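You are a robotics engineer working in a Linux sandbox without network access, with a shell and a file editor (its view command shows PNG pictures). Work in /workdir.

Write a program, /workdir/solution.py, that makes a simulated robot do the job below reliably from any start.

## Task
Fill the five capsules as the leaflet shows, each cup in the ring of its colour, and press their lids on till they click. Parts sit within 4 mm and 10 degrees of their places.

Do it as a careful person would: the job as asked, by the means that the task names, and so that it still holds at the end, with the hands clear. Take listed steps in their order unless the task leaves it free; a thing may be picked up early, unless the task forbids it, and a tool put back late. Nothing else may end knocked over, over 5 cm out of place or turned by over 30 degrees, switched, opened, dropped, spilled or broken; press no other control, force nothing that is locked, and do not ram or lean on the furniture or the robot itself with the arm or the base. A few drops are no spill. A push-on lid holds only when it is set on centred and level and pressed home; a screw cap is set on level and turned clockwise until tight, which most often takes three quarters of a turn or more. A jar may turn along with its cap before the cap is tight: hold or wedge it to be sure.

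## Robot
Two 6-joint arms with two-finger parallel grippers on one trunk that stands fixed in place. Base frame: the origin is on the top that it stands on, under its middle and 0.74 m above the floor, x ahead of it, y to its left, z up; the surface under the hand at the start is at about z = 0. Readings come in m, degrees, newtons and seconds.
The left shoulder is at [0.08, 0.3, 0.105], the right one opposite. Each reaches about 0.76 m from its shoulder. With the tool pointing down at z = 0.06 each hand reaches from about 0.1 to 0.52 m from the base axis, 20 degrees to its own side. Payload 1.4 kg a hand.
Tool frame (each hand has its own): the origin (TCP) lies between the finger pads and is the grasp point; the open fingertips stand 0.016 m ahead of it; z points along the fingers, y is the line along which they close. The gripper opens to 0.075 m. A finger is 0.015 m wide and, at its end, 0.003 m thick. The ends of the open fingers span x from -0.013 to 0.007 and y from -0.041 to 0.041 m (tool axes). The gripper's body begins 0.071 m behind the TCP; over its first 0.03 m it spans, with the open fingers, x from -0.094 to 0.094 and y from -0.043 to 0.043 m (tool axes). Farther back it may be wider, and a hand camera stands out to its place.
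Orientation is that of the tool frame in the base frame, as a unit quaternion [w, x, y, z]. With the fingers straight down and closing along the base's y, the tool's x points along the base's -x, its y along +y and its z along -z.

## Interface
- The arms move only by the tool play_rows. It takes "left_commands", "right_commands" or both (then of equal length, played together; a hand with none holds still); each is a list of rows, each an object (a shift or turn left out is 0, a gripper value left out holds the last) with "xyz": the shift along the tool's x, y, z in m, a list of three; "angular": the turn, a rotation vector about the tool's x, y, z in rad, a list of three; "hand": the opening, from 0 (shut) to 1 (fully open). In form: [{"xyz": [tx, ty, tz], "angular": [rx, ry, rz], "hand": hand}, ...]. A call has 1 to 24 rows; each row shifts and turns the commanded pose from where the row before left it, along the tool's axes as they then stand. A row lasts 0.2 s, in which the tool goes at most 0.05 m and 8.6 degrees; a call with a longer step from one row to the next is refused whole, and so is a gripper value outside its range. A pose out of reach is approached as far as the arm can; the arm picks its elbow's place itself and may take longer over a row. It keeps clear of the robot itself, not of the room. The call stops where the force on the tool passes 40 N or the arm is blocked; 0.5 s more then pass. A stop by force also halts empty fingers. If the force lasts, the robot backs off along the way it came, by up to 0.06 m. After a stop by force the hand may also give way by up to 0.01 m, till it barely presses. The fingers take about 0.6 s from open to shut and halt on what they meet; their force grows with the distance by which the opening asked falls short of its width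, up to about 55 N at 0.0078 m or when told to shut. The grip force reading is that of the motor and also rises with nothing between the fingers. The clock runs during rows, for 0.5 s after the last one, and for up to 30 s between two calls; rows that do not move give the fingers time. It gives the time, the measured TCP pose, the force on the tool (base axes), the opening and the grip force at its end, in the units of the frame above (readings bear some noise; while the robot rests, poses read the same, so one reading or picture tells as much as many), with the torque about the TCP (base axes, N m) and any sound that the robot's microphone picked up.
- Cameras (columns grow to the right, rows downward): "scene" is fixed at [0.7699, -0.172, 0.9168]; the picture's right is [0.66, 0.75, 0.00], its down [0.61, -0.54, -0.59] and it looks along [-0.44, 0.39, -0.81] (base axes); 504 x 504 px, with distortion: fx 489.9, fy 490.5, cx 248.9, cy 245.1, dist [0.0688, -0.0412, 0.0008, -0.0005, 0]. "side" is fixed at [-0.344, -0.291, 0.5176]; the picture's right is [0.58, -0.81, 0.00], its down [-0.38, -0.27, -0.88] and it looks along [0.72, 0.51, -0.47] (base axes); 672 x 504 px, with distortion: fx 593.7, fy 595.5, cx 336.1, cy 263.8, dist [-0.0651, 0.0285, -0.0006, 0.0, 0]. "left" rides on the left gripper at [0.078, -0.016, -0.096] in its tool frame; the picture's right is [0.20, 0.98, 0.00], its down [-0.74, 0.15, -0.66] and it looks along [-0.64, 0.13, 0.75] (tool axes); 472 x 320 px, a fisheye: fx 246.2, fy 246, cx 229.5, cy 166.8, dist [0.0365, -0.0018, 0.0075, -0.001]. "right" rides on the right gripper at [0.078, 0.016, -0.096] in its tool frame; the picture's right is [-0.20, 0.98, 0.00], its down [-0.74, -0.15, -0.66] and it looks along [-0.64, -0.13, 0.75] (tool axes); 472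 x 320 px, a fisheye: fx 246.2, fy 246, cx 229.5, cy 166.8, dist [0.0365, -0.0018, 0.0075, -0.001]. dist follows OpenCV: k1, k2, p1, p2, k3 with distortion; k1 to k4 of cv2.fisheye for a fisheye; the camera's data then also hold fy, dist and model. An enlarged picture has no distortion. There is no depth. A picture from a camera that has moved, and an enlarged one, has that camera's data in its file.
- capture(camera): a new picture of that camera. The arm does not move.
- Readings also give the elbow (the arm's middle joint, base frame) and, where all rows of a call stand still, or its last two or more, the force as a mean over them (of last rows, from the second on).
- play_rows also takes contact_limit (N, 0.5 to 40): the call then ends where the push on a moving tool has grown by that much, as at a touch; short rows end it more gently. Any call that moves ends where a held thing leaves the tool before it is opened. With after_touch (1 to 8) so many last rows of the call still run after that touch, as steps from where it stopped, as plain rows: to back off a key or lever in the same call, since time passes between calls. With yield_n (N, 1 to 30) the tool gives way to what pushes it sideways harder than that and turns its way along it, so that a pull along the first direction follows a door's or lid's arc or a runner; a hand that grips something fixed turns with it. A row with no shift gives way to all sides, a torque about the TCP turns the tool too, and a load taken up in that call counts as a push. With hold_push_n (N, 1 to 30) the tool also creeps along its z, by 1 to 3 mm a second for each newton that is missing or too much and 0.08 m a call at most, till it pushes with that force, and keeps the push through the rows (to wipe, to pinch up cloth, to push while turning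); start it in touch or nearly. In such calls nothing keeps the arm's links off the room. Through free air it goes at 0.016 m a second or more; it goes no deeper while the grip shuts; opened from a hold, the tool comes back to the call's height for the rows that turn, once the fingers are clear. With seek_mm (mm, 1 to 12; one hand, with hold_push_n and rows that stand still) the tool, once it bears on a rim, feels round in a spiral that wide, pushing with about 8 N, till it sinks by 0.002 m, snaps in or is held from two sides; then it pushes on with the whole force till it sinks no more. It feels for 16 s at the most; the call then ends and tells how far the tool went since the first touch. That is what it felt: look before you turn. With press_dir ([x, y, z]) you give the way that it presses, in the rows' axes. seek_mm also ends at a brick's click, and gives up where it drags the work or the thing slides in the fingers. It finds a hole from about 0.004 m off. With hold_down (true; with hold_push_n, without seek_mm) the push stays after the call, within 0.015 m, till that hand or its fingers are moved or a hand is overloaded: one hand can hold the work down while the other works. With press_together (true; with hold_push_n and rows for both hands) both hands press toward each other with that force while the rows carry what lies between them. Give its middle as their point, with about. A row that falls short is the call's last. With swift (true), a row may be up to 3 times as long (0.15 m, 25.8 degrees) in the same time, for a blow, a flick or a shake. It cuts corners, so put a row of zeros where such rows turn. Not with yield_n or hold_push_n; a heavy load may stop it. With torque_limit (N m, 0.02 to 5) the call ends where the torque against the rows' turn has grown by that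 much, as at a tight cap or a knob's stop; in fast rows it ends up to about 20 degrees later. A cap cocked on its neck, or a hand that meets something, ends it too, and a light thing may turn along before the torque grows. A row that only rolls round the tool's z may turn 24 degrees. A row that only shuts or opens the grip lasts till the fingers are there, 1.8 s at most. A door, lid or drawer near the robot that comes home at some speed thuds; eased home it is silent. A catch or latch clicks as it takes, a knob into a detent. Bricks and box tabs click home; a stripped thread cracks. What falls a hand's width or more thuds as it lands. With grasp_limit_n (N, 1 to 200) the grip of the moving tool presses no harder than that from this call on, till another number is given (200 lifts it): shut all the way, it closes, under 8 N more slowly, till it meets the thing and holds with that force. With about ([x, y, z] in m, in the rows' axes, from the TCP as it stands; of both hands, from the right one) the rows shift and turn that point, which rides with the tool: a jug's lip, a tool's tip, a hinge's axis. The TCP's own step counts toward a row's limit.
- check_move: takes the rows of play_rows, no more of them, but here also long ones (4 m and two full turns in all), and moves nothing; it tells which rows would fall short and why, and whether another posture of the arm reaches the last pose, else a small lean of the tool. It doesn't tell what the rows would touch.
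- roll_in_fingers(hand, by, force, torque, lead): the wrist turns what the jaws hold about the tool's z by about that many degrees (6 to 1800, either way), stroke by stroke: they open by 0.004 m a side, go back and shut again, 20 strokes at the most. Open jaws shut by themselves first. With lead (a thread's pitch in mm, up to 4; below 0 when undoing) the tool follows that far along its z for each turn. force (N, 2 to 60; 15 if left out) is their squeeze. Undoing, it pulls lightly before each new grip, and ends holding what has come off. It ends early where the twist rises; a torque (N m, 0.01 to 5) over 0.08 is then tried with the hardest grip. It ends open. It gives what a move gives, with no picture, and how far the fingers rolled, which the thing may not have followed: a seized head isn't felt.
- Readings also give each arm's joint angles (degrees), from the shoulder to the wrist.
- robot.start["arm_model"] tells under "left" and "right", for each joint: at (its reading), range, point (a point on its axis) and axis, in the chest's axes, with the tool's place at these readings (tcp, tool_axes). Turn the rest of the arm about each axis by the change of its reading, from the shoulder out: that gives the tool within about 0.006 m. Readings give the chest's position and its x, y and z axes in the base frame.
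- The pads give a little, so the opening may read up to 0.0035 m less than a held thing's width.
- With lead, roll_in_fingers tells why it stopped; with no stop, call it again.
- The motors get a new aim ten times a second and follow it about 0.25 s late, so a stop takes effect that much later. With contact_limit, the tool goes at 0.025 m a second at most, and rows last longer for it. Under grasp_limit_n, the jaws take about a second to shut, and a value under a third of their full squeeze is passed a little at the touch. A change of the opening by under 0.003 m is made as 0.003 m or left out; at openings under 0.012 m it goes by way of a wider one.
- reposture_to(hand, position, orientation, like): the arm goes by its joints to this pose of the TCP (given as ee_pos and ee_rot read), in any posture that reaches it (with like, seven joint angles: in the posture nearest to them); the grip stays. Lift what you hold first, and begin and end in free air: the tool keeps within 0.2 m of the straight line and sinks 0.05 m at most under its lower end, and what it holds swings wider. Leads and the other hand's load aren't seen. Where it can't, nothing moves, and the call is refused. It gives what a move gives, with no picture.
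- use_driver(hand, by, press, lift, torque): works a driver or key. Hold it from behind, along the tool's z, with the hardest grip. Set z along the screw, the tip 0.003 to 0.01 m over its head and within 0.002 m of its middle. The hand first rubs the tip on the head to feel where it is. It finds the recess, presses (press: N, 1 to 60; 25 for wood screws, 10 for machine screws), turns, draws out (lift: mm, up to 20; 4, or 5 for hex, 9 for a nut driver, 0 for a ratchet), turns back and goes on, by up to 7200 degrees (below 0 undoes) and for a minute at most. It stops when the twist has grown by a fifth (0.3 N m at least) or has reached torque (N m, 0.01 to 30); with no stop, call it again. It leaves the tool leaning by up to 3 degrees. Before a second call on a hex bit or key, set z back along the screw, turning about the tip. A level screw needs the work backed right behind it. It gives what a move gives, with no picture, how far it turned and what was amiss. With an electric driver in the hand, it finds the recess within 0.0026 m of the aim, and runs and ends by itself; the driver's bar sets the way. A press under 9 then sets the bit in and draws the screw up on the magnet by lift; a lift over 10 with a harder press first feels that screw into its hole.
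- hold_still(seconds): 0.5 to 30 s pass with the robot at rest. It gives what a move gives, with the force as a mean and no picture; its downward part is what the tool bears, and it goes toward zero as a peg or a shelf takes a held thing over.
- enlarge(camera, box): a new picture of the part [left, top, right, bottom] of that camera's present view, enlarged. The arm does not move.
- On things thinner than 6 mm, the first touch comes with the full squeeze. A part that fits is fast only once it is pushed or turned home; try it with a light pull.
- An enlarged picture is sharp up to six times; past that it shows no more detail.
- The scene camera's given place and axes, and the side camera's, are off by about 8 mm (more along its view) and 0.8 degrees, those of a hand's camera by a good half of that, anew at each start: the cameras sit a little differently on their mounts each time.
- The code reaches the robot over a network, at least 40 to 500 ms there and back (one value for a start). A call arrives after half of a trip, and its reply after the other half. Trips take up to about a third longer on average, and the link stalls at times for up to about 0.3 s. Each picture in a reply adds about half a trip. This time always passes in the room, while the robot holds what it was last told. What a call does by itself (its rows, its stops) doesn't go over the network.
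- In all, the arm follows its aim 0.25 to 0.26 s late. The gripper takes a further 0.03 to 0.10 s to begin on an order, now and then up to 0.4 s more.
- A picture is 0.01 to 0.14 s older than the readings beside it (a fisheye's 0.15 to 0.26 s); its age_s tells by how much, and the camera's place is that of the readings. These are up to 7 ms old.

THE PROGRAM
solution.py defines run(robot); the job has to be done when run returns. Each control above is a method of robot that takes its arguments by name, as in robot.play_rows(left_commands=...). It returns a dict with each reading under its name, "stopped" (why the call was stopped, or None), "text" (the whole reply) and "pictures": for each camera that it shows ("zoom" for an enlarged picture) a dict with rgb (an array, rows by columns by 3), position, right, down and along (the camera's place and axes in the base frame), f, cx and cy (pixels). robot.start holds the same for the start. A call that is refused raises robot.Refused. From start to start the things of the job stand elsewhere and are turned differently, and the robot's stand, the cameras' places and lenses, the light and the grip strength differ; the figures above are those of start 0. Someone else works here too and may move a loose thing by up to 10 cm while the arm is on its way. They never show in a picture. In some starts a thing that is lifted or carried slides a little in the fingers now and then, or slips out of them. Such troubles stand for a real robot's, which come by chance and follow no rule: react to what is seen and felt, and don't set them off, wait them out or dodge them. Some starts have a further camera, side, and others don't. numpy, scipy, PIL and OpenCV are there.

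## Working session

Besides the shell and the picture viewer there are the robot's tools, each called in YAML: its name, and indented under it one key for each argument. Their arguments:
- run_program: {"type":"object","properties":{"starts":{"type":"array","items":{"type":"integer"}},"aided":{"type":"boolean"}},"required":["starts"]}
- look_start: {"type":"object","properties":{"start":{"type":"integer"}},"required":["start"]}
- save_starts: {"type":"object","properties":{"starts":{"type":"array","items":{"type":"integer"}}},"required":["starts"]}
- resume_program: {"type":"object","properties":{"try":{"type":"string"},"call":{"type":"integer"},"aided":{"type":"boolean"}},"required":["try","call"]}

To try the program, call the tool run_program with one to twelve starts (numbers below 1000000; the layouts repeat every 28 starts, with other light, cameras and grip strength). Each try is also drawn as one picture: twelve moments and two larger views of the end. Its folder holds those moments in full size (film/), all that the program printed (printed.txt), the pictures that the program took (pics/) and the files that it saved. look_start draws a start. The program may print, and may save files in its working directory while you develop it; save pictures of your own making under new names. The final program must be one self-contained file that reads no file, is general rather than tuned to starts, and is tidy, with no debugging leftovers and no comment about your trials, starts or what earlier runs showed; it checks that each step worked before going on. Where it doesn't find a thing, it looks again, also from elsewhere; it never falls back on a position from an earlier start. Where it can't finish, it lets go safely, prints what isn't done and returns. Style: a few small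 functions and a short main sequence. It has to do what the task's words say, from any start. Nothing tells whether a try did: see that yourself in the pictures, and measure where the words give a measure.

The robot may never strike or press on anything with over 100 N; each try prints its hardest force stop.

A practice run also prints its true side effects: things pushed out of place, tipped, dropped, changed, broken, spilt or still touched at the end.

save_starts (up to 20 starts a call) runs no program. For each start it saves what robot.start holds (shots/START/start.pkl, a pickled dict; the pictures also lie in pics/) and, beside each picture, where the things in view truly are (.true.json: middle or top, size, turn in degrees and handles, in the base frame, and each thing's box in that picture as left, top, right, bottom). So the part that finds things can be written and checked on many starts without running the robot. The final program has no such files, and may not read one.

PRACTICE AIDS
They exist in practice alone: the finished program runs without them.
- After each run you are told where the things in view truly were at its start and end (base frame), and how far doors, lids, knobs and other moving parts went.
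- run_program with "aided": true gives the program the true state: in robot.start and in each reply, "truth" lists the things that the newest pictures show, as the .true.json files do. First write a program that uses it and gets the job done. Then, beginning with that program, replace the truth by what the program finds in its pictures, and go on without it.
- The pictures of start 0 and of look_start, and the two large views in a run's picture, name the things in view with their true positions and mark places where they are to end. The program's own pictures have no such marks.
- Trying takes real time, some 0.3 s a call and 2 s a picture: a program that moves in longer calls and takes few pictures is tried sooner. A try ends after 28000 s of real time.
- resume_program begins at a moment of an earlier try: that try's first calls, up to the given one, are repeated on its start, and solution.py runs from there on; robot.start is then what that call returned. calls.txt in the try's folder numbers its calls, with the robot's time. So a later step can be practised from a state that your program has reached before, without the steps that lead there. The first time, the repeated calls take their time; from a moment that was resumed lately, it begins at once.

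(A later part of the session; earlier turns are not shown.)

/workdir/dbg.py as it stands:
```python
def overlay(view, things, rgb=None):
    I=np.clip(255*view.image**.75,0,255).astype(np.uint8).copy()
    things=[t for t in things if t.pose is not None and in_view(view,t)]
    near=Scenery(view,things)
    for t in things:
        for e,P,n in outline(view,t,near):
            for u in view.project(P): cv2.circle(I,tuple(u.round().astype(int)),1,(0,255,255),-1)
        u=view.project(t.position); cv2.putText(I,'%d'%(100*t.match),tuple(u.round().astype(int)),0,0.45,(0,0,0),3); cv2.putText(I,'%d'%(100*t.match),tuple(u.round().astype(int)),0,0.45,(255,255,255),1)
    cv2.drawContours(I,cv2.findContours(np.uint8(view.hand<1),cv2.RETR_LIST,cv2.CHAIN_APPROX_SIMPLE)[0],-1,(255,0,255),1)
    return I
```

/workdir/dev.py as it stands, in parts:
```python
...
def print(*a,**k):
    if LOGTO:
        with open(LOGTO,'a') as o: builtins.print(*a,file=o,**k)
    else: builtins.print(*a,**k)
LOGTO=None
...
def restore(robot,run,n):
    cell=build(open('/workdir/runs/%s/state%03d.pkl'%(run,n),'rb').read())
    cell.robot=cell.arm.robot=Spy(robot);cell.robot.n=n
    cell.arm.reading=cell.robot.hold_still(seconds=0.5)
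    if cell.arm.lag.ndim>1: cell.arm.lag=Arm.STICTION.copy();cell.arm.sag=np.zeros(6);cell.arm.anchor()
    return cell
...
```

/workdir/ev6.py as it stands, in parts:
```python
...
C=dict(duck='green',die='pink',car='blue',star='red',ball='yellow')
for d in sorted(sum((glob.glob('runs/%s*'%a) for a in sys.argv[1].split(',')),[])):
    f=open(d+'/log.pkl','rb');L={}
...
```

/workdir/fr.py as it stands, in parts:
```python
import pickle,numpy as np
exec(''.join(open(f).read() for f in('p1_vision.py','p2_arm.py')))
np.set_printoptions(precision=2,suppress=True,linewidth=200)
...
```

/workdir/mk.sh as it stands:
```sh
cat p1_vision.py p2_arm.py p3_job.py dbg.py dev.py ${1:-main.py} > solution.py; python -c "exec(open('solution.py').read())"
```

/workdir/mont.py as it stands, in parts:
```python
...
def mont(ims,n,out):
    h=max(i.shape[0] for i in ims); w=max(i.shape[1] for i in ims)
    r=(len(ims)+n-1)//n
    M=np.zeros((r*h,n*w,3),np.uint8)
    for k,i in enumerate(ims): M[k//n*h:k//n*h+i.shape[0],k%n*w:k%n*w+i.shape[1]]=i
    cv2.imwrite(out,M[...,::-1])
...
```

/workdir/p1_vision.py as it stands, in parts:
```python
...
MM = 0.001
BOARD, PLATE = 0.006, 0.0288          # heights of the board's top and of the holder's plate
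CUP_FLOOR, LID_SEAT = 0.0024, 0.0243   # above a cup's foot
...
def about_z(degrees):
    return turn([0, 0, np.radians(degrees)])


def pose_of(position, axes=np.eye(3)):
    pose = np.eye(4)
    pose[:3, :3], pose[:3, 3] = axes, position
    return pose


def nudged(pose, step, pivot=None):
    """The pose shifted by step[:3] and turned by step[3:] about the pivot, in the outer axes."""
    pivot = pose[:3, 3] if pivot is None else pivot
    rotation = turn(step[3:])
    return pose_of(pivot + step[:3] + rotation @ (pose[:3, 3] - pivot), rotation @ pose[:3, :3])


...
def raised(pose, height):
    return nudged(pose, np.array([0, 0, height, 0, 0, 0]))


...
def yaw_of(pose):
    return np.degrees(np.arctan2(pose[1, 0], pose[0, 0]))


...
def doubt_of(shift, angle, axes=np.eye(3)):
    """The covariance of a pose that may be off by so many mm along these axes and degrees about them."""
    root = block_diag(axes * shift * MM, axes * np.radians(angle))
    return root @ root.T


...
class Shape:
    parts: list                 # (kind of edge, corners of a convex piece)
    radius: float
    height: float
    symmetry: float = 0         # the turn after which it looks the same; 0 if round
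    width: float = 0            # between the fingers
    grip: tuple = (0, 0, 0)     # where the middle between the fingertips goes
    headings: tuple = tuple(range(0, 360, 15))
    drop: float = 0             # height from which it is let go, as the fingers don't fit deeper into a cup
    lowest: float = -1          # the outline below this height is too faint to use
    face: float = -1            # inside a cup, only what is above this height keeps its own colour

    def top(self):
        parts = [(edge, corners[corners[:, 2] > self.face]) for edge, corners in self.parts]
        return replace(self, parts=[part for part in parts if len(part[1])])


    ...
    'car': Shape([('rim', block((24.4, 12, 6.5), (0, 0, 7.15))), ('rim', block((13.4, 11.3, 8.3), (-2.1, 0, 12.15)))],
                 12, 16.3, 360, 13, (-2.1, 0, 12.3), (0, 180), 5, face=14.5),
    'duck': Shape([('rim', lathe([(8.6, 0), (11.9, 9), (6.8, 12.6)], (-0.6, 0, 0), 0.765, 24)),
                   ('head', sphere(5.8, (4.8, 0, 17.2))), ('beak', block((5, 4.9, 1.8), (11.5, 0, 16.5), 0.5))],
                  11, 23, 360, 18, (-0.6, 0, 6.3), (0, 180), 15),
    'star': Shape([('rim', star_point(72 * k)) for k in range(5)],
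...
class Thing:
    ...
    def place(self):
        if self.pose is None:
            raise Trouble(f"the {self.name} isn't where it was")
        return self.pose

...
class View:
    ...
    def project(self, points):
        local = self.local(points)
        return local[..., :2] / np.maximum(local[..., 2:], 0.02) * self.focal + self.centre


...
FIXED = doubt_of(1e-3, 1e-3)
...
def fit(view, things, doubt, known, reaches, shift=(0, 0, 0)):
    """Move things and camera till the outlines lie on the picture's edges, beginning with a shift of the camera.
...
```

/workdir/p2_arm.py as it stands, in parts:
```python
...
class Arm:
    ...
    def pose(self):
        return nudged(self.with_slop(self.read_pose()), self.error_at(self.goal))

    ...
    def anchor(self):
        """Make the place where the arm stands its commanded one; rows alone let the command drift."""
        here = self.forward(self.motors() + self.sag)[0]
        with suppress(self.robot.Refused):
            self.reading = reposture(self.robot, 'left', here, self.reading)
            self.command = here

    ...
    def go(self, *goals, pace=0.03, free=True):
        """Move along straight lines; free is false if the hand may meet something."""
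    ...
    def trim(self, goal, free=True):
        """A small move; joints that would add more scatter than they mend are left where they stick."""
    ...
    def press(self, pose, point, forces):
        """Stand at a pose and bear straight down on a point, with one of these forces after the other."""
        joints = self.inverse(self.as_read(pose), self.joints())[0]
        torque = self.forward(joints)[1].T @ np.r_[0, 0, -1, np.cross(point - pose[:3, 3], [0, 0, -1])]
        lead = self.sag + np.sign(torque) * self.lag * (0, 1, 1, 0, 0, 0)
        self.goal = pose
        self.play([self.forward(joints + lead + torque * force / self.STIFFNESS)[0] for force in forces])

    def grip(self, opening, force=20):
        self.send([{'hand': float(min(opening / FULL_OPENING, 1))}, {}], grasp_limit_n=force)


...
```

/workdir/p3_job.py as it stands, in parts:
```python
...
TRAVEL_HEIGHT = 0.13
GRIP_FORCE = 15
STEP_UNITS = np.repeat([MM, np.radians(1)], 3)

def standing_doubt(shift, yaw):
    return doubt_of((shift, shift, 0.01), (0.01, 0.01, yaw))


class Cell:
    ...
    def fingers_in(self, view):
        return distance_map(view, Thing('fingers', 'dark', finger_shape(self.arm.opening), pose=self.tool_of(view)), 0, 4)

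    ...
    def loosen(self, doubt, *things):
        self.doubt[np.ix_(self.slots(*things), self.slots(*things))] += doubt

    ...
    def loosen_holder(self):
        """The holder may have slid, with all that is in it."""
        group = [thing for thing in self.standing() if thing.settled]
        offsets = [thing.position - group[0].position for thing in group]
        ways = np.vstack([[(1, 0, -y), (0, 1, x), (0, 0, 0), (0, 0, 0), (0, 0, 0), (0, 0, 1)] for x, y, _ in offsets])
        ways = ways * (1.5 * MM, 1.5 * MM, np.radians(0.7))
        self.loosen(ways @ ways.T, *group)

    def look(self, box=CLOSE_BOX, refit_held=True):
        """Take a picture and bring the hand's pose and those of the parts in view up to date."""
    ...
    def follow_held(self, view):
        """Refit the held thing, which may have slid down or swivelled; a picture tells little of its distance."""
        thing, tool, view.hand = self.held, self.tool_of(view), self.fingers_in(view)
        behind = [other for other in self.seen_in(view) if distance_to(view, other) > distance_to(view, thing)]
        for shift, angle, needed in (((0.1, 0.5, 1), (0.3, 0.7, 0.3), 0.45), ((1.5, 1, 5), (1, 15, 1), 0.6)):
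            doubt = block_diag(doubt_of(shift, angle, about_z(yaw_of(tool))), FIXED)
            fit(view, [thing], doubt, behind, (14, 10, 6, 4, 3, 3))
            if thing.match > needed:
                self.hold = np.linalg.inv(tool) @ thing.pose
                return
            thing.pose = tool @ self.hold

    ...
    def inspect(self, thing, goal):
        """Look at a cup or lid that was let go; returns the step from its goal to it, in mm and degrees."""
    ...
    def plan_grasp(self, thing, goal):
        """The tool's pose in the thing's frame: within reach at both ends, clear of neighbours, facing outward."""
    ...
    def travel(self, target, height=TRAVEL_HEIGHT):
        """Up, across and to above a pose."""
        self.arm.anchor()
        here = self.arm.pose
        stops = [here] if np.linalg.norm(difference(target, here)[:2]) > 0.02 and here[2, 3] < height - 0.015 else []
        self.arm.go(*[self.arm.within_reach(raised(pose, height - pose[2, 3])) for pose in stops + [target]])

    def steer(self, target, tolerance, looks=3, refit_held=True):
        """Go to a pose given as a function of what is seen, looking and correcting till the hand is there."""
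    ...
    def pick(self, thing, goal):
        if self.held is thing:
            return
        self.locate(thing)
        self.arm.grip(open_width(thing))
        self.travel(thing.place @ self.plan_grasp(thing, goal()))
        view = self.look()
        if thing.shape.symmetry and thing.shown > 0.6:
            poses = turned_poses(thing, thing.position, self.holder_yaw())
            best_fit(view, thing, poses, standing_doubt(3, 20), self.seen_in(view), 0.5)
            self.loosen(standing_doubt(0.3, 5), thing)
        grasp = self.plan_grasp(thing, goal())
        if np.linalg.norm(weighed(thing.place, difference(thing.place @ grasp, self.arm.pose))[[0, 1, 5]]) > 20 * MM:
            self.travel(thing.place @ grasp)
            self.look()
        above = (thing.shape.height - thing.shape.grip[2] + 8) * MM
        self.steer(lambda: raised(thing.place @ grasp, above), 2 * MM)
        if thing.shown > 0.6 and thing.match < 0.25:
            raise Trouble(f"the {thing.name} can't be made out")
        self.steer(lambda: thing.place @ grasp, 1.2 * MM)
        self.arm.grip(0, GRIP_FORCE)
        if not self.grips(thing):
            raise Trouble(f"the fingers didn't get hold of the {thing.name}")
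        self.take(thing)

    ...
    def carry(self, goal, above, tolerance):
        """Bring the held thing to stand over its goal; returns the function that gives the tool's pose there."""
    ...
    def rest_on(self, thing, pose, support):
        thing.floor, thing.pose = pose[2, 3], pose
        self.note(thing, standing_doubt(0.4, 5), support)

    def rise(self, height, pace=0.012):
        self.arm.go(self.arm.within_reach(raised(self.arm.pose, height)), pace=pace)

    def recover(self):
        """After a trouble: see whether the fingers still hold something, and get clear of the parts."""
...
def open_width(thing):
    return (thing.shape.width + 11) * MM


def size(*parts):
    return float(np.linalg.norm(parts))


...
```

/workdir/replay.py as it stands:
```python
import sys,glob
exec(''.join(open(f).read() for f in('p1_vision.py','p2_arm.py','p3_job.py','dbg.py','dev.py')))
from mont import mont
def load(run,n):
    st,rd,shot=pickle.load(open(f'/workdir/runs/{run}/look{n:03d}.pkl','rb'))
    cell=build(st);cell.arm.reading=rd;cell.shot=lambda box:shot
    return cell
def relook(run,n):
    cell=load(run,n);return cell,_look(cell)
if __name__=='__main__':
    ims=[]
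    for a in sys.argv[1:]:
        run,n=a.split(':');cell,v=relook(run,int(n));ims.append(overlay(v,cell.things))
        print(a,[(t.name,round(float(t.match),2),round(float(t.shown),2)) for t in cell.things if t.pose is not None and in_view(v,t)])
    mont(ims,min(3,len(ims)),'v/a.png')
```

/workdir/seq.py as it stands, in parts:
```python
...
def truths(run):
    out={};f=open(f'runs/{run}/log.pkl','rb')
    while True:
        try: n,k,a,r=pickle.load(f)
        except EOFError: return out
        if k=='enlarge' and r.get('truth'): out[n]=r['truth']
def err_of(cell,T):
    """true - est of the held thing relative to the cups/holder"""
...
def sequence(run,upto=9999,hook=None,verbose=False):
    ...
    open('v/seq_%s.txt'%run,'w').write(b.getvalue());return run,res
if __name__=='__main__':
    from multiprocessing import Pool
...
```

```bash
cd /workdir; export OMP_NUM_THREADS=1; python - <<'E'
def sub(f,a,b):
    s=open(f).read();assert s.count(a)==1,(f,a,s.count(a));open(f,'w').write(s.replace(a,b))
sub('p1_vision.py',"    face: float = -1 ","    roll: float = 0.3           # by which it may roll between the fingers\n    face: float = -1 ")
sub('p1_vision.py',"(0, 180), 15),","(0, 180), 15, roll=5),")
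sub('p3_job.py',"""        for shift, angle, needed in (((0.1, 0.5, 1), (0.3, 0.7, 0.3), 0.45), ((1.5, 1, 5), (1, 15, 1), 0.6)):
            doubt = block_diag(doubt_of(shift, angle, about_z(yaw_of(tool))), FIXED)
            fit(view, [thing], doubt, behind, (14, 10, 6, 4, 3, 3))
""","""        lever = np.eye(6)
        lever[:3, 3:] = np.cross(thing.pose[:3, :3] @ thing.shape.grip * MM + (0, 0, 2 * MM), np.eye(3)).T
        for shift, angle, needed in (((0.1, 0.5, 1), (0.7, 0.3), 0.45), ((1, 1, 5), (15, 1), 0.6)):
            doubt = doubt_of(shift, (thing.shape.roll, *angle), about_z(yaw_of(tool)))
            fit(view, [thing], block_diag(lever @ doubt @ lever.T, FIXED), behind, (14, 10, 6, 4, 3, 3))
""")
E
cat > t38.py <<'E'
from seq import *
def job(run):
    out=[];T=truths(run);ims=[]
    def hook(c,n,v):
        if c.held and c.held.name=='duck' and v is not None:
            e=err_of(c,T[n]);R=about_z(yaw_of(c.arm.pose)).T@c.held.pose[:3,2]
            out.append('%s %d m%.2f hold %s lean %s err %s'%(run,n,c.held.match,c.hold[:3,3]*1e3,R[:2]*57.3,e))
            u=v.project(c.held.position+[0,0,.012]).astype(int);I=overlay(v,[c.held]) if 0 else None
            v.hand=c.fingers_in(v);I=overlay(v,[c.held]);ims.append(cv2.resize(I[u[1]-75:u[1]+75,u[0]-75:u[0]+75],(330,330),interpolation=cv2.INTER_CUBIC))
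    sequence(run,250,hook);return out,ims[:2]
if __name__=='__main__':
    from multiprocessing import Pool
    cv2.setNumThreads(1)
    R=Pool(2).map(job,[os.path.basename(d) for d in sorted(glob.glob('runs/%s*'%sys.argv[1]))],1)
    for o,_ in R: print('\n'.join(re.sub(r'\s+',' ',x) for x in o))
    mont([i for _,m in R for i in m],4,'v/a.png')
E
rm -f v/a.png; python t38.py 030
```

```text
030_start10 222 m0.53 hold [ 3.1 0.3 18.9] lean [0.6 1.4] err [-0.3 -0.7 0.5 -0.9 1. 1.5]
030_start10 226 m0.75 hold [ 3. 0.5 18.9] lean [-0. 0.5] err [-0.7 0. 1. -0.4 2. 0.5]
030_start10 228 m0.76 hold [ 3. 0.6 18.9] lean [-0.3 0.5] err [-1. -0.4 1.1 0.1 2. 0.6]
030_start10 230 m0.76 hold [ 3. 0.6 18.9] lean [-0. 1.5] err [-0.2 -0.5 0.3 0.1 1. 1.5]
030_start20 223 m0.75 hold [ 2.2 0.2 22.7] lean [-0.5 3.4] err [-0.8 -0.4 0.6 -1.7 6. 3.4]
030_start20 227 m0.77 hold [ 2.2 0.3 22.8] lean [0.3 3.6] err [-1.8 -0.2 0.9 -1.2 6. 3.6]
030_start20 229 m0.77 hold [ 2.2 0.3 22.8] lean [-0. 3.3] err [-2.3 -0.4 1. -1.8 6. 3.3]
030_start23 224 m0.61 hold [ 1.8 -0.6 19.3] lean [0.2 4.7] err [-0.6 -0.1 1.2 0.6 12. 4.7]
030_start23 226 m0.61 hold [ 1.8 -0.6 19.3] lean [0.1 3.8] err [-1.6 -0.1 0.9 0.7 12. 3.8]
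030_start23 228 m0.61 hold [ 1.8 -0.6 19.3] lean [0.1 3.4] err [-0.9 0.3 1. 0.5 11. 3.4]
030_start23 230 m0.61 hold [ 1.8 -0.6 19.3] lean [-0. 3.8] err [-0.7 0.1 0.9 0.8 11. 3.8]
030_start24 239 m0.69 hold [ 3.3 0.5 21.2] lean [0.3 2.6] err [-1.3 0.2 1. 0.3 1. 2.7]
030_start24 242 m0.76 hold [ 3.3 0.5 21.2] lean [0.4 1.7] err [-1.8 0.2 1.7 1. 0. 1.7]
030_start24 244 m0.79 hold [ 3.2 0.5 21.1] lean [-0.1 1.2] err [-1.4 -0.7 1.4 0.4 1. 1.2]
030_start24 246 m0.79 hold [ 3.2 0.5 21.1] lean [0.1 0.9] err [-1.5 -0.4 1.2 0.1 1. 0.9]
030_start3 221 m0.74 hold [ 2.2 0.6 20.5] lean [0.1 2.2] err [ 0.5 -0.4 0.5 0.6 1. 2.2]
030_start3 223 m0.76 hold [ 2.2 0.6 20.5] lean [0.2 1.7] err [-0.2 -0.5 0.3 -0. 1. 1.7]
030_start3 225 m0.76 hold [ 2.2 0.6 20.5] lean [-0. 1.5] err [-0.3 -0.5 0.9 0.3 2. 1.5]
030_start3 227 m0.76 hold [ 2.2 0.6 20.5] lean [-0.4 1.4] err [ 0.3 -0.9 1.1 0.8 2. 1.5]
030_start6 223 m0.64 hold [ 2.8 0.6 21.8] lean [-0.2 2.9] err [-0.5 -0.4 0.4 -0.7 1. 2.9]
030_start6 226 m0.69 hold [ 2.8 0.6 21.7] lean [0.2 1.9] err [-0.6 0.1 0.3 -0.2 0. 1.9]
030_start6 229 m0.73 hold [ 2.8 0.6 21.7] lean [-0.7 1.2] err [-0.7 -0.7 0.2 -0.8 1. 1.4]
030_start6 231 m0.73 hold [ 2.8 0.6 21.7] lean [-0.1 1.6] err [-0.3 -0.6 1.2 -1. 1. 1.6]
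```

View /workdir/v/a.png

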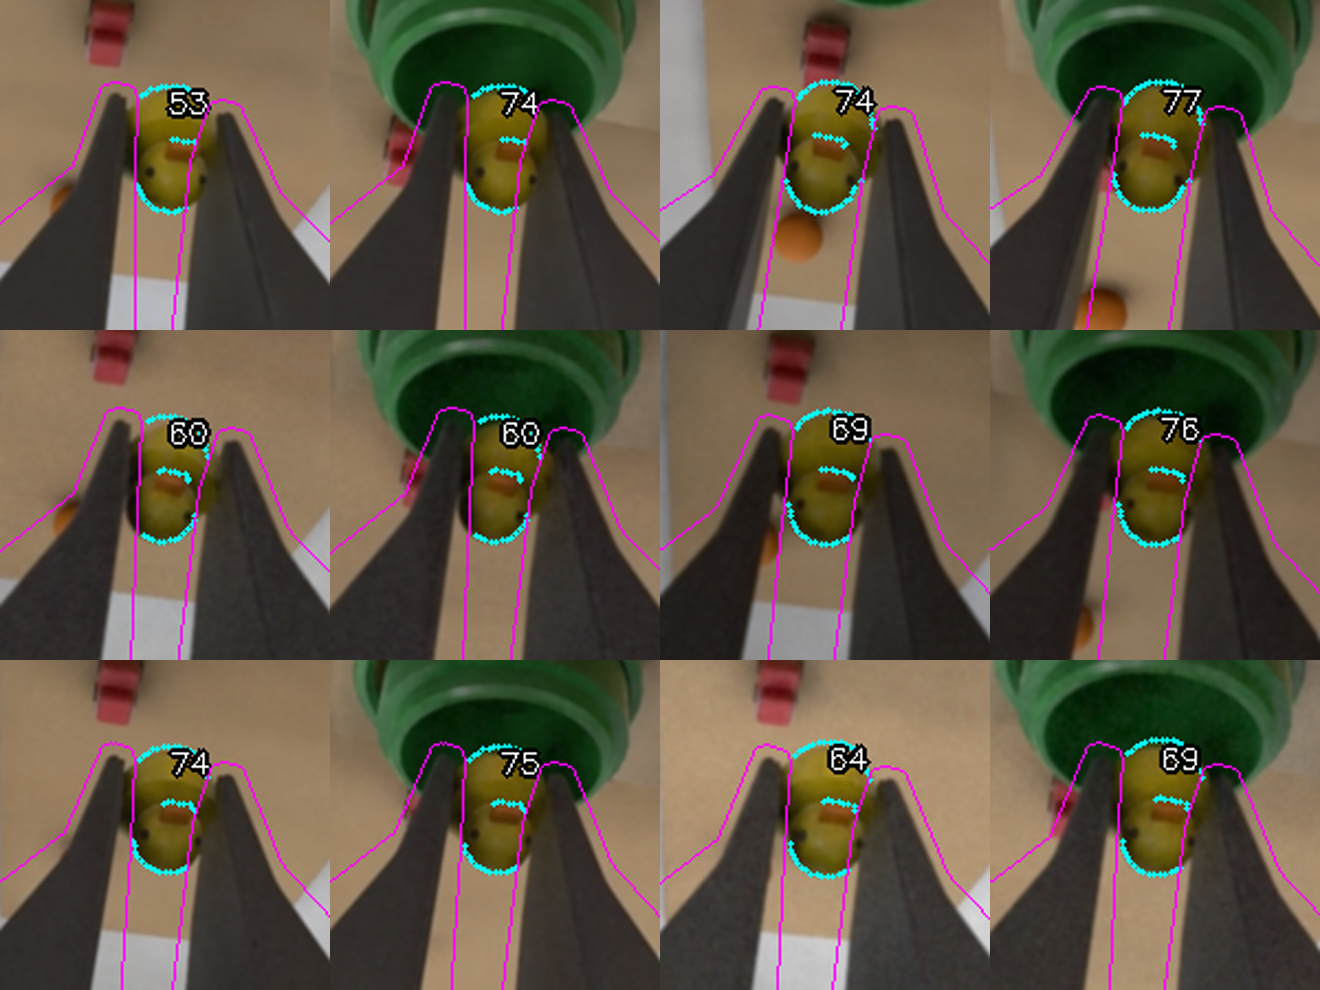

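```bash
cd /workdir; grep "^==" runs/030_start6/log.txt | cut -c1-60; cp main.py main_job.py; cat > main.py <<'E'
def tr(cell,*w):
    T=cell.arm.reading.get('truth') or []
    x=[x for x in T if all(q in x['name'] for q in w)]
    return np.array([*np.array(x[0]['centre'])*1e3,x[0]['yaw'],x[0]['tilt']]).round().astype(int) if x else np.zeros(5,int)
def run(robot):
    global LOGTO;LOGTO='log.txt';P=builtins.print
    cell=restore(robot,'030_start6',206);arm=cell.arm
    duck=cell.toys['green'];car=cell.toys['blue']
    for toy,trials in((duck,[(f,o) for o in(-1.5,0,1.5,-.8,.8) for f in(15,4)]),(car,[(f,o) for o in(0,1,-1,0,.5,-.5) for f in(15,4)])):
        arm.grip(open_width(toy));grasp=cell.plan_grasp(toy,toy.place);cell.travel(toy.place@grasp);cell.look()
        cell.steer(lambda:raised(toy.place@grasp,.02),2*MM)
        for f,o in trials:
            try:
                cell.steer(lambda:toy.place@grasp@pose_of([0,o*MM,0]),.7*MM)
                y=(np.linalg.inv(arm.pose)@toy.pose)[:3,3]*1e3
                a=tr(cell,toy.name);arm.grip(0,f);b=tr(cell,toy.name);F=arm.reading['left_grip_force'];op=arm.opening*1e3
                if toy is duck:
                    p=arm.pose;arm.press(p,toy.position,[0,3,6,8,8]);fz=arm.reading['left_contact_force'][2];arm.press(p,toy.position,[8,4,0]);arm.anchor();c=tr(cell,toy.name);dz=(arm.pose[2,3]-p[2,3])*1e3
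                    P('duck f%d y%+.1f z%.1f | grip %s F%.1f op%.1f | press %s F%.0f dz%.1f'%(f,y[1],y[2],b-a,F,op,c-a,fz,dz))
                    for q in(6,3,1): arm.grip(0,q)
                else:
                    arm.go(raised(arm.pose,.005),pace=.004);c=tr(cell,toy.name);arm.grip(0,1);F2=arm.reading['left_grip_force'];arm.grip(arm.opening+.0035,1);d=tr(cell,toy.name)
                    P('car f%d y%+.1f | grip %s F%.1f,%.1f op%.1f | up %s | drop %s'%(f,y[1],b-a,F,F2,op,c-a,d-c))
                arm.grip(open_width(toy),1);cell.loosen(standing_doubt(2,5),toy);cell.look()
            except Trouble as e: P(e);cell.recover();arm.grip(open_width(toy));cell.steer(lambda:raised(toy.place@grasp,.02),2*MM)
E
sh mk.sh
```

```text
== survey: call 41, t=74
== set_cup green True: call 77, t=129
== set_cup pink True: call 117, t=190
== set_cup blue True: call 146, t=238
== set_cup red True: call 173, t=277
== set_cup yellow True: call 205, t=324
== put_toy green True: call 240, t=380
== put_toy pink True: call 266, t=421
== put_toy blue True: call 292, t=465
== put_toy red True: call 324, t=513
== put_toy yellow True: call 355, t=561
== close_capsule green True: call 403, t=638
== close_capsule pink True: call 450, t=712
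== close_capsule blue True: call 496, t=782
== close_capsule red True: call 534, t=842
== close_capsule yellow True: call 573, t=902
```

```bash
cd /workdir; sed -i "s/'030_start6',206/'030_start6',205/" main.py; sh mk.sh; sed -n '204,206p' runs/030_start6/calls.txt
```

```text
204 324.6 s enlarge
205 325.1 s capture
206 327.5 s play_rows
```

resume_program:
  try: "030_start6"
  call: 205
  aided: true

```text
start 6: the program ran to its end; ended at 824 s after 364 calls; force stops 0; side effects: none; picture: runs/031_start6/film.png
truly, at the start (base frame, m): capsule holder middle [0.368, 0.141, 0.024], turned -135.0 degrees; green capsule cup middle [0.54, 0.367, 0.021], turned -135.0 degrees; toy duck middle [0.549, 0.269, 0.017], turned -135.0 degrees; pink capsule cup middle [0.637, 0.357, 0.021], turned -135.0 degrees; toy die middle [0.284, 0.004, 0.015], turned -135.0 degrees; blue capsule cup middle [0.583, 0.411, 0.021], turned -135.0 degrees; toy car middle [0.506, 0.226, 0.014], turned -135.0 degrees; red capsule cup middle [0.452, 0.279, 0.021], turned -135.0 degrees; star eraser middle [0.241, -0.041, 0.014], turned -135.0 degrees; yellow capsule cup middle [0.496, 0.323, 0.021], turned -135.0 degrees; bouncy ball middle [0.593, 0.313, 0.017], turned -135.0 degrees; clear capsule lid middle [0.152, -0.128, 0.019], turned -135.0 degrees; clear capsule lid middle [0.23, 0.057, 0.019], turned -135.0 degrees; clear capsule lid middle [0.186, 0.013, 0.019], turned -135.0 degrees; clear capsule lid middle [0.142, -0.03, 0.019], turned -135.0 degrees; clear capsule lid middle [0.098, -0.074, 0.019], turned -135.0 degrees
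truly, at the end (base frame, m): capsule holder middle [0.368, 0.141, 0.024], turned -135.0 degrees; green capsule cup middle [0.437, 0.167, 0.043], turned -165.0 degrees; toy duck middle [0.546, 0.269, 0.017], turned -119.0 degrees; pink capsule cup middle [0.389, 0.119, 0.043], turned -167.0 degrees; toy die middle [0.284, 0.004, 0.015], turned -135.0 degrees; blue capsule cup middle [0.342, 0.072, 0.043], turned 167.0 degrees; toy car middle [0.505, 0.226, 0.014], turned -140.0 degrees; red capsule cup middle [0.37, 0.186, 0.043], turned -160.0 degrees; star eraser middle [0.241, -0.041, 0.014], turned -135.0 degrees; yellow capsule cup middle [0.322, 0.14, 0.043], turned -170.0 degrees; bouncy ball middle [0.593, 0.313, 0.017], turned -135.0 degrees; clear capsule lid middle [0.152, -0.128, 0.019], turned -135.0 degrees; clear capsule lid middle [0.23, 0.057, 0.019], turned -135.0 degrees; clear capsule lid middle [0.186, 0.013, 0.019], turned -135.0 degrees; clear capsule lid middle [0.142, -0.03, 0.019], turned -135.0 degrees; clear capsule lid middle [0.098, -0.074, 0.019], turned -135.0 degrees
duck f15 y+1.4 z20.7 | grip [1 0 2 1 7] F13.6 op17.2 | press [0 0 1 1 4] F12 dz-1.5
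duck f4 y+1.9 z20.7 | grip [-1 -1  4 10 17] F7.8 op17.9 | press [-1 -1  3 10 17] F10 dz-1.6
duck f15 y+0.1 z22.5 | grip [0 0 0 0 0] F13.5 op17.2 | press [-1  0  0  0  0] F11 dz-0.3
duck f4 y-0.2 z21.2 | grip [-1  0  0  1  0] F5.4 op17.4 | press [-1  0  0  1  0] F9 dz-1.2
duck f15 y-1.6 z22.1 | grip [-2  2  2  1  6] F13.1 op17.2 | press [-3  2  1  1  3] F13 dz-2.4
duck f4 y-1.6 z20.9 | grip [-2  2  1  1  3] F5.5 op17.3 | press [-2  1  0  1  1] F10 dz-0.8
duck f15 y+0.1 z20.4 | grip [0 1 0 0 0] F13.2 op17.0 | press [0 1 0 0 0] F11 dz-0.5
duck f4 y+0.8 z20.7 | grip [0 0 1 0 2] F5.0 op17.3 | press [0 0 0 0 1] F10 dz-0.8
duck f15 y-1.0 z21.0 | grip [-1  1  0  1  1] F13.1 op17.2 | press [-1  1  0  1  1] F11 dz-0.5
duck f4 y-0.7 z21.0 | grip [-1  1  1  1  6] F5.7 op17.4 | press [-1  1  1  1  4] F10 dz-1.1
car f15 y-0.3 | grip [0 0 0 0 0] F17.5,5.3 op12.0 | up [-1  0  5  0  0] | drop [ 0  0 -5  0  0]
car f4 y+0.3 | grip [ 0 -1  0  0  1] F5.5,5.4 op11.6 | up [ 1 -1  5  0  1] | drop [ 0  0 -5  0 -1]
car f15 y-1.3 | grip [-1  1  1  1  1] F16.4,5.1 op12.0 | up [-1  1  7  1  1] | drop [-1  0 -7  0 -1]
car f4 y-1.3 | grip [0 1 0 0 2] F5.4,6.2 op12.5 | up [-1  1  3  0  2] | drop [ 0  0 -3  0 -2]
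car f15 y+0.8 | grip [ 1  0  1 -2  1] F13.3,5.3 op12.2 | up [ 0  0  5 -2  1] | drop [ 0  0 -5  0 -1]
car f4 y+1.1 | grip [ 2 -1  0 -1  0] F6.4,5.5 op12.4 | up [ 1 -1  4 -1  1] | drop [ 0  0 -4  0 -1]
car f15 y-0.1 | grip [0 0 0 0 1] F14.4,6.0 op12.1 | up [-1  0  5  0  1] | drop [ 0  0 -5  0 -1]
car f4 y-0.1 | grip [ 1  0  0 -1  1] F6.7,5.5 op12.4 | up [ 0  0  6 -1  0] | drop [ 0  0 -6  0  0]
car f15 y-0.7 | grip [0 0 0 1 2] F21.2,21.0 op11.0 | up [1 0 5 1 2] | drop [ 0  0 -5 -1 -2]
car f4 y-0.6 | grip [0 0 0 1 0] F7.2,6.0 op12.4 | up [-1  0  6  1  1] | drop [ 0  0 -6  0 -1]
car f15 y+0.5 | grip [1 0 0 0 0] F12.4,5.9 op11.3 | up [2 0 5 0 0] | drop [ 0  0 -5  0  0]
car f4 y+0.6 | grip [ 1  0  0 -3  0] F5.3,5.4 op12.5 | up [ 0  0  5 -3  0] | drop [ 0  0 -5  0  0]
```

```bash
cd /workdir; python - <<'E'
def sub(f,a,b):
    s=open(f).read();assert s.count(a)==1,(f,a,s.count(a));open(f,'w').write(s.replace(a,b))
sub('p1_vision.py',"    roll: float = 0.3 ","    force: float = 15           # of the grip\n    roll: float = 0.3 ")
sub('p1_vision.py',"(0, 180), 5, face=14.5),","(0, 180), 5, force=4, face=14.5),")
sub('p3_job.py',"GRIP_FORCE = 15\n","")
sub('p3_job.py',"""        self.steer(lambda: thing.place @ grasp, 1.2 * MM)
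        self.arm.grip(0, GRIP_FORCE)
""","""        self.steer(lambda: thing.place @ grasp, (0.7 if thing.shape.drop else 1.2) * MM, 4)
        self.arm.grip(0, thing.shape.force)
""")
E
cat > main.py <<'E'
def tr(cell,*w,near=None):
    T=cell.arm.reading.get('truth') or []
    x=[x for x in T if all(q in x['name'] for q in w)]
    if near is not None: x=sorted(x,key=lambda x:size(*np.array(x['centre'])*1e3-near[:3]))
    return np.array([*np.array(x[0]['centre'])*1e3,x[0]['yaw'],x[0]['tilt']]).round().astype(int) if x else np.full(5,999)
def land(cell,lid,cup,toy,mode):
    arm=cell.arm
    def goal(): return pose_of(cup.position+(0,0,LID_SEAT))
    def snap():
        c=tr(cell,cup.colour,'cup');return c,tr(cell,toy.name)-c,tr(cell,'lid',near=c)-c
    cell.pick(lid,goal)
    tool=cell.carry(goal,0.010,(.7 if mode=='A' else 1.5)*MM);s0=snap();n0=cell.robot.n
    if mode=='A':
        arm.go(tool(0.003),pace=0.004,free=False);arm.press(tool(0),goal()[:3,3],[0,1,1,1]);arm.anchor()
        for f in(6,3,1): arm.grip(0,f)
    else:
        for f in(6,3,1): arm.grip(0,f)
        cell.steer(lambda:tool(.0075),.5*MM,4)
        if mode=='C': arm.trim(tool(.0025),free=False)
    s1=snap();est=(arm.pose@cell.hold)[:3,3]-goal()[:3,3]
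    arm.grip(arm.opening+.009,1);s2=snap();cell.rest_on(lid,goal(),cup);cell.held=None;cell.loosen_holder();cell.rise(.035)
    r=cell.inspect(lid,goal());cell.rest_on(lid,goal(),cup)
    builtins.print(mode,cup.colour[:3],'n%d'%(cell.robot.n-n0),'est(%+.1f,%+.1f,%.1f)'%tuple(est*1e3),'T%+d,%+d'%tuple(s0[1][:2]),'dT %+d,%+d y%+d'%tuple((s2[1]-s0[1]+[0,0,0,s2[0][3]-s0[0][3],0])[[0,1,3]]),'cupt%d'%s1[0][4],'L%+d,%+d,%d t%d'%(*s2[2][:3],s2[2][4]+s2[0][4]),'ins %.1f %.1f'%(size(*r[:2]),size(*r[3:5])),'SNAP' if arm.clicked else '')
    return arm.clicked
def run(robot):
    global LOGTO;LOGTO='log.txt'
    cell=restore(robot,'030_start6',355);arm=cell.arm
    for k,c in enumerate(['green','pink','blue','red','yellow']):
        lid=min([l for l in cell.lids if l.floor==BOARD],key=lambda l:size(*l.position-cell.cups[c].position))
        for mode in ('ABCABCABC'*2)[k:k+9]:
            try:
                if land(cell,lid,cell.cups[c],cell.toys[c],mode): arm.clicked=False;break
            except Trouble as e:
                builtins.print(mode,c,e);cell.recover()
        lid.settled=True
E
sh mk.sh
```

```text
(no output)
```

resume_program:
  try: "030_start6"
  call: 355
  aided: true

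```text
start 6: the program ran to its end; ended at 2277 s after 1197 calls; force stops 0; side effects: none; picture: runs/032_start6/film.png
truly, at the start (base frame, m): capsule holder middle [0.368, 0.141, 0.024], turned -135.0 degrees; green capsule cup middle [0.54, 0.367, 0.021], turned -135.0 degrees; toy duck middle [0.549, 0.269, 0.017], turned -135.0 degrees; pink capsule cup middle [0.637, 0.357, 0.021], turned -135.0 degrees; toy die middle [0.284, 0.004, 0.015], turned -135.0 degrees; blue capsule cup middle [0.583, 0.411, 0.021], turned -135.0 degrees; toy car middle [0.506, 0.226, 0.014], turned -135.0 degrees; red capsule cup middle [0.452, 0.279, 0.021], turned -135.0 degrees; star eraser middle [0.241, -0.041, 0.014], turned -135.0 degrees; yellow capsule cup middle [0.496, 0.323, 0.021], turned -135.0 degrees; bouncy ball middle [0.593, 0.313, 0.017], turned -135.0 degrees; clear capsule lid middle [0.152, -0.128, 0.019], turned -135.0 degrees; clear capsule lid middle [0.23, 0.057, 0.019], turned -135.0 degrees; clear capsule lid middle [0.186, 0.013, 0.019], turned -135.0 degrees; clear capsule lid middle [0.142, -0.03, 0.019], turned -135.0 degrees; clear capsule lid middle [0.098, -0.074, 0.019], turned -135.0 degrees
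truly, at the end (base frame, m): capsule holder middle [0.368, 0.141, 0.024], turned -135.0 degrees; green capsule cup middle [0.437, 0.166, 0.043], turned -164.0 degrees; toy duck middle [0.435, 0.165, 0.042], turned -135.0 degrees; pink capsule cup middle [0.389, 0.12, 0.043], turned -165.0 degrees; toy die middle [0.3, 0.011, 0.015], turned -135.0 degrees; blue capsule cup middle [0.341, 0.071, 0.043], turned 165.0 degrees; toy car middle [0.341, 0.074, 0.039], turned -137.0 degrees; red capsule cup middle [0.369, 0.186, 0.043], turned -156.0 degrees; star eraser middle [0.369, 0.184, 0.039], turned -135.0 degrees; yellow capsule cup middle [0.321, 0.138, 0.043], turned -167.0 degrees; bouncy ball middle [0.318, 0.137, 0.042], turned -164.0 degrees; clear capsule lid middle [0.321, 0.138, 0.066], turned -21.0 degrees; clear capsule lid middle [0.437, 0.166, 0.066], turned -109.0 degrees; clear capsule lid middle [0.389, 0.12, 0.066], turned -48.0 degrees; clear capsule lid middle [0.34, 0.072, 0.066], turned -60.0 degrees; clear capsule lid middle [0.369, 0.186, 0.066], turned -66.0 degrees
dT +0,+0 y+0 cupt0 L+1,+0,23 t0 ins 0.1 1.0 
B pin n16 est(+0.6,-0.3,7.7) T-89,-108 dT +0,+0 y+0 cupt0 L-1,+0,23 t0 ins 0.1 1.6 
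C pin n18 est(-0.0,-0.1,2.5) T-89,-108 dT +0,+0 y+0 cupt0 L+0,+0,23 t0 ins 0.1 1.2 
A pin n9 est(+0.3,+0.5,0.4) T-89,-108 dT +0,+0 y+0 cupt1 L-1,+0,23 t0 ins 0.0 1.5 
B pin n8 est(+0.1,+0.3,7.6) T-89,-108 dT +0,+0 y+0 cupt0 L-1,+0,23 t0 ins 0.0 1.3 
C pin n12 est(-0.0,+0.2,2.5) T-89,-108 dT +0,+0 y+0 cupt0 L+0,+0,23 t0 ins 0.1 1.2 
A pin n9 est(-0.6,+0.3,-0.0) T-90,-109 dT +1,+0 y+0 cupt0 L-1,+0,23 t0 ins 0.2 1.3 
B pin n22 est(-0.6,-0.0,7.7) T-89,-108 dT +0,+0 y+0 cupt0 L+0,+0,23 t0 ins 0.1 1.0 
C pin n12 est(+0.5,+0.0,2.0) T-89,-108 dT +0,+0 y+0 cupt0 L+0,+0,23 t0 ins 0.0 1.0 
A pin n9 est(-0.3,-0.0,0.3) T-89,-108 dT +0,-1 y+0 cupt1 L+0,+0,23 t0 ins 0.1 1.2 
C blu n22 est(-0.0,+0.1,4.0) T+1,+0 dT +0,+0 y+0 cupt0 L+0,+0,23 t0 ins 0.1 1.2 
A blu n9 est(-0.1,+0.2,0.4) T+1,+0 dT -1,+1 y+0 cupt0 L-1,+0,23 t0 ins 0.1 1.1 
B blu n11 est(-0.0,-0.2,6.9) T+0,+1 dT +0,+0 y+0 cupt0 L+0,+0,23 t0 ins 0.1 1.1 
C blu n10 est(-0.2,+0.8,3.0) T+0,+1 dT +0,+0 y+0 cupt0 L+0,-1,23 t0 ins 0.1 1.1 
A blu n9 est(-0.6,+0.8,0.2) T+0,+1 dT +0,+0 y+1 cupt0 L+0,+0,23 t0 ins 0.3 0.9 
B blu n17 est(-0.2,+0.2,8.3) T+0,+1 dT +0,+0 y+0 cupt0 L+0,+0,23 t0 ins 0.1 0.8 
C blu n14 est(-0.3,+0.5,3.1) T+0,+2 dT +0,+0 y+0 cupt0 L+0,+0,23 t0 ins 0.1 1.0 
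A blu n9 est(-0.5,+0.3,0.2) T+0,+2 dT +0,+1 y+0 cupt0 L+0,+1,23 t0 ins 0.2 0.9 SNAP
A red n9 est(+0.1,+0.2,1.3) T+0,-2 dT +0,+0 y+0 cupt1 L+1,+0,23 t0 ins 0.1 2.6 
B red n8 est(-0.2,-0.0,7.4) T-1,-2 dT +0,+0 y+0 cupt0 L+0,+0,23 t0 ins 0.1 2.4 
C red n12 est(+0.5,+0.1,3.0) T-1,-3 dT +0,+0 y+0 cupt0 L+0,+0,23 t0 ins 0.1 2.2 
A red n9 est(-0.3,+0.1,-0.4) T+0,-2 dT +0,-1 y+0 cupt0 L+0,-1,23 t0 ins 0.1 2.2 SNAP
B yel n11 est(-0.3,-0.2,7.4) T+1,+1 dT +0,+0 y+0 cupt0 L+1,+0,23 t0 ins 0.1 1.9 
C yel n12 est(-0.1,+0.3,1.9) T+0,+0 dT +0,+0 y+0 cupt0 L+0,+0,23 t0 ins 0.0 1.5 
A yel n9 est(-1.2,+0.3,0.1) T+0,+0 dT +0,+0 y+1 cupt0 L+0,+0,23 t0 ins 0.3 1.4 
B yel n20 est(+0.3,-0.3,7.5) T+0,+0 dT +0,+0 y+0 cupt0 L+0,+0,23 t0 ins 0.2 1.4 
C yel n22 est(+0.1,+0.1,1.5) T+0,+0 dT +0,+0 y-1 cupt0 L+0,-1,23 t0 ins 0.1 1.2 
A yel n9 est(+0.1,+0.5,-0.0) T+0,+0 dT -2,+0 y+1 cupt0 L+0,+0,23 t0 ins 0.1 1.1 
B yel n10 est(+0.2,-0.1,7.3) T-2,+0 dT +0,+0 y+0 cupt0 L+0,+0,23 t0 ins 0.0 1.3 
C yel n16 est(+0.7,-0.2,3.3) T-2,+0 dT +0,+0 y-1 cupt0 L+0,+0,23 t0 ins 0.1 1.3 
A yel n9 est(+0.1,+0.8,0.2) T-2,+0 dT -1,-1 y-1 cupt1 L+0,+0,23 t0 ins 0.1 1.1
```

```bash
cd /workdir; head -10 runs/032_start6/printed.txt; python - <<'E'
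s=open('main.py').read()
s=s.replace("def land(cell,lid,cup,toy,mode):","def land(cell,lid,cup,toy,mode,off):")
s=s.replace("cell.steer(lambda:tool(.0075),.5*MM,4)","o=np.r_[about_z(np.random.uniform(0,360))@[off*MM,0,0],0,0,0];cell.steer(lambda:nudged(tool(.0075),o),.5*MM,4)")
s=s.replace("arm.trim(tool(.0025),free=False)","arm.trim(nudged(tool(.0025),o),free=False)")
s=s.replace("['green','pink','blue','red','yellow']","['green','blue','red','yellow']").replace("for mode in ('ABCABCABC'*2)[k:k+9]:","for mode,off in zip('BCBCBCBC',(1,1,1.5,1.5,2,2,2.6,2.6)):").replace("cell.toys[c],mode)","cell.toys[c],mode,off)")
s=s.replace("cell.rest_on(lid,goal(),cup)\n    builtins","p=lid.pose;cell.rest_on(lid,goal(),cup);lid.pose=p if size(*r[3:5])>4 else lid.pose\n    builtins").replace("'ins %.1f %.1f'%(size(*r[:2]),size(*r[3:5]))","'ins %.1f z%.1f %.1f'%(size(*r[:2]),r[2],size(*r[3:5]))")
open('main.py','w').write(s)
E
sh mk.sh
```

```text
A gre n9 est(+1.1,-0.4,7.4) T+0,-1 dT +0,-1 y+1 cupt1 L+0,+0,23 t0 ins 0.2 1.8 
B gre n23 est(-0.3,+0.1,8.4) T-1,+0 dT +0,+0 y+0 cupt0 L-1,+1,23 t0 ins 0.0 1.3 
C gre n21 est(-0.0,-0.2,2.7) T+0,-1 dT +0,+0 y+0 cupt0 L+1,-1,23 t0 ins 0.2 1.4 
A gre n9 est(+0.4,+0.5,0.4) T+0,-1 dT -1,+0 y-1 cupt0 L+0,+0,23 t0 ins 0.1 1.3 
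B gre n17 est(+0.6,-0.4,6.5) T-1,-1 dT +0,+0 y+0 cupt0 L+0,+0,23 t0 ins 0.0 1.4 
C gre n14 est(+1.3,-0.6,3.0) T-2,-1 dT +0,+0 y+0 cupt0 L-1,+0,23 t0 ins 0.1 1.4 
A gre n9 est(-0.3,-0.3,0.4) T-2,-1 dT +0,+0 y+0 cupt0 L+0,+0,23 t0 ins 0.1 1.3 
B gre n11 est(-0.5,-0.1,6.9) T-2,-1 dT +0,+0 y+0 cupt0 L+1,+0,23 t0 ins 0.1 1.3 
C gre n19 est(-0.3,+0.2,2.3) T-2,-1 dT +0,+0 y+0 cupt0 L+1,+0,23 t0 ins 0.1 1.0 
B pin n16 est(+0.6,-0.3,7.7) T-89,-108 dT +0,+0 y+0 cupt0 L-1,+0,23 t0 ins 0.1 1.6 
```

resume_program:
  try: "030_start6"
  call: 355
  aided: true

```text
start 6: the program ran to its end; ended at 2005 s after 1008 calls; force stops 0; side effects: none; picture: runs/033_start6/film.png
truly, at the start (base frame, m): capsule holder middle [0.368, 0.141, 0.024], turned -135.0 degrees; green capsule cup middle [0.54, 0.367, 0.021], turned -135.0 degrees; toy duck middle [0.549, 0.269, 0.017], turned -135.0 degrees; pink capsule cup middle [0.637, 0.357, 0.021], turned -135.0 degrees; toy die middle [0.284, 0.004, 0.015], turned -135.0 degrees; blue capsule cup middle [0.583, 0.411, 0.021], turned -135.0 degrees; toy car middle [0.506, 0.226, 0.014], turned -135.0 degrees; red capsule cup middle [0.452, 0.279, 0.021], turned -135.0 degrees; star eraser middle [0.241, -0.041, 0.014], turned -135.0 degrees; yellow capsule cup middle [0.496, 0.323, 0.021], turned -135.0 degrees; bouncy ball middle [0.593, 0.313, 0.017], turned -135.0 degrees; clear capsule lid middle [0.152, -0.128, 0.019], turned -135.0 degrees; clear capsule lid middle [0.23, 0.057, 0.019], turned -135.0 degrees; clear capsule lid middle [0.186, 0.013, 0.019], turned -135.0 degrees; clear capsule lid middle [0.142, -0.03, 0.019], turned -135.0 degrees; clear capsule lid middle [0.098, -0.074, 0.019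], turned -135.0 degrees
truly, at the end (base frame, m): capsule holder middle [0.368, 0.141, 0.024], turned -135.0 degrees; green capsule cup middle [0.438, 0.168, 0.043], turned -165.0 degrees; toy duck middle [0.433, 0.168, 0.042], turned -139.0 degrees; pink capsule cup middle [0.389, 0.119, 0.043], turned -167.0 degrees; toy die middle [0.3, 0.011, 0.015], turned -135.0 degrees; blue capsule cup middle [0.341, 0.07, 0.043], turned 166.0 degrees; toy car middle [0.344, 0.071, 0.039], turned -135.0 degrees; red capsule cup middle [0.371, 0.187, 0.043], turned -155.0 degrees; star eraser middle [0.372, 0.183, 0.039], turned -132.0 degrees; yellow capsule cup middle [0.321, 0.138, 0.043], turned -170.0 degrees; bouncy ball middle [0.321, 0.137, 0.042], turned -167.0 degrees; clear capsule lid middle [0.152, -0.128, 0.019], turned -135.0 degrees; clear capsule lid middle [0.438, 0.168, 0.066], turned -100.0 degrees; clear capsule lid middle [0.341, 0.071, 0.066], turned -60.0 degrees; clear capsule lid middle [0.371, 0.187, 0.066], turned -84.0 degrees; clear capsule lid middle [0.321, 0.138, 0.066], turned -42.0 degrees
z0.3 1.3 
C gre n14 est(+0.3,+0.9,1.9) T-1,+0 dT +0,+1 y+0 cupt1 L+0,+0,23 t0 ins 0.1 z0.3 1.4 
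B gre n21 est(-1.1,-1.6,7.2) T-1,+2 dT +0,-1 y+0 cupt0 L+1,+0,23 t0 ins 0.1 z0.3 1.1 
C gre n16 est(-0.7,+2.0,4.0) T-1,+1 dT -1,+0 y+0 cupt0 L+0,-1,23 t0 ins 0.1 z0.3 1.2 
B gre n12 est(-1.4,+2.1,7.9) T-2,+1 dT -1,+0 y-3 cupt0 L+1,+0,23 t0 ins 0.1 z0.2 1.4 
C gre n11 est(-0.4,-2.5,3.7) T-3,+1 dT -2,+0 y+1 cupt0 L+0,+0,23 t0 ins 0.1 z0.2 1.3 
B blu n9 est(-0.2,+0.7,7.3) T+1,+0 dT +0,+0 y+0 cupt0 L+0,+0,23 t0 ins 0.1 z0.6 1.8 
C blu n11 est(+0.8,+0.6,2.4) T+1,+0 dT +1,+1 y-1 cupt1 L+0,+0,23 t0 ins 0.0 z0.3 1.2 
B blu n11 est(-0.4,+1.5,7.2) T+1,+1 dT +0,+0 y-1 cupt0 L+0,+0,23 t0 ins 0.0 z0.3 1.2 
C blu n23 est(+0.7,+1.2,2.3) T+1,+1 dT +0,+0 y+0 cupt0 L+0,+0,23 t0 ins 0.1 z0.3 1.4 
B blu n10 est(+1.7,-1.5,7.2) T+1,+1 dT +2,-1 y+0 cupt0 L-1,-1,23 t0 ins 0.1 z0.2 1.1 
C blu n11 est(+1.5,+0.9,2.7) T+3,+0 dT +0,+1 y+0 cupt0 L-1,+0,23 t0 ins 0.0 z0.2 1.1 
B blu n12 est(+2.3,+1.2,7.8) T+3,+1 dT +1,+1 y+1 cupt0 L+0,+0,23 t0 ins 0.1 z0.2 1.2 
C blu n14 est(-0.3,-1.9,3.0) T+4,+2 dT -1,-1 y+0 cupt0 L+0,+1,23 t0 ins 0.0 z0.2 1.3 
B red n19 est(+0.7,-0.0,8.4) T+0,-2 dT +0,+0 y+0 cupt0 L+0,+0,23 t0 ins 0.2 z0.5 2.5 
C red n9 est(+0.6,-0.9,2.5) T+1,-2 dT +0,+0 y+0 cupt0 L+0,+0,23 t0 ins 0.2 z0.5 2.5 
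B red n13 est(+0.8,+0.9,7.8) T+1,-2 dT +0,+0 y+0 cupt0 L+0,+0,23 t0 ins 0.2 z0.5 2.5 
C red n9 est(-0.7,+0.3,2.4) T+1,-2 dT +0,+0 y+0 cupt0 L+0,+0,23 t0 ins 0.2 z0.4 2.2 
B red n10 est(-0.7,+1.4,7.1) T+1,-3 dT +0,+1 y+0 cupt0 L+0,+0,23 t0 ins 0.1 z0.4 2.4 
C red n22 est(+1.4,-1.7,2.5) T+1,-2 dT +0,+0 y+0 cupt0 L+0,+0,23 t0 ins 0.2 z0.4 2.2 
B red n19 est(+0.5,-2.7,7.8) T+1,-2 dT +0,-1 y+0 cupt0 L+0,+0,23 t0 ins 0.3 z0.4 2.2 
C red n19 est(+0.7,-1.6,2.3) T+1,-3 dT +0,-1 y+0 cupt0 L+0,+0,23 t0 ins 0.2 z0.4 2.2 
B yel n9 est(+0.5,-0.6,7.9) T+0,+1 dT +0,+0 y+0 cupt0 L+0,+1,23 t0 ins 0.1 z0.5 1.8 
C yel n22 est(-1.1,-0.0,3.0) T+0,+1 dT +0,+0 y+0 cupt0 L+0,+0,23 t0 ins 0.2 z0.5 1.8 
B yel n13 est(-1.8,+0.5,7.4) T+0,+1 dT +0,+0 y+0 cupt0 L+0,+0,23 t0 ins 0.2 z0.4 1.8 
C yel n10 est(-1.4,-0.4,2.9) T+0,+1 dT -1,-1 y+0 cupt0 L+0,+0,23 t0 ins 0.2 z0.4 1.7 
B yel n13 est(+0.7,-1.4,7.9) T+0,+0 dT +0,+0 y+0 cupt0 L+0,+0,23 t0 ins 0.0 z0.4 1.5 
C yel n10 est(+1.0,+1.7,3.1) T+0,+0 dT +0,+0 y+0 cupt0 L+0,+0,23 t0 ins 0.0 z0.4 1.5 
B yel n14 est(-2.3,+1.5,8.1) T+0,+0 dT -1,+0 y+0 cupt0 L+0,+0,23 t0 ins 0.0 z0.3 1.7 
C yel n21 est(+1.5,+1.4,2.7) T-1,-1 dT +1,+0 y-1 cupt0 L+0,+0,23 t0 ins 0.0 z0.3 1.5
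```

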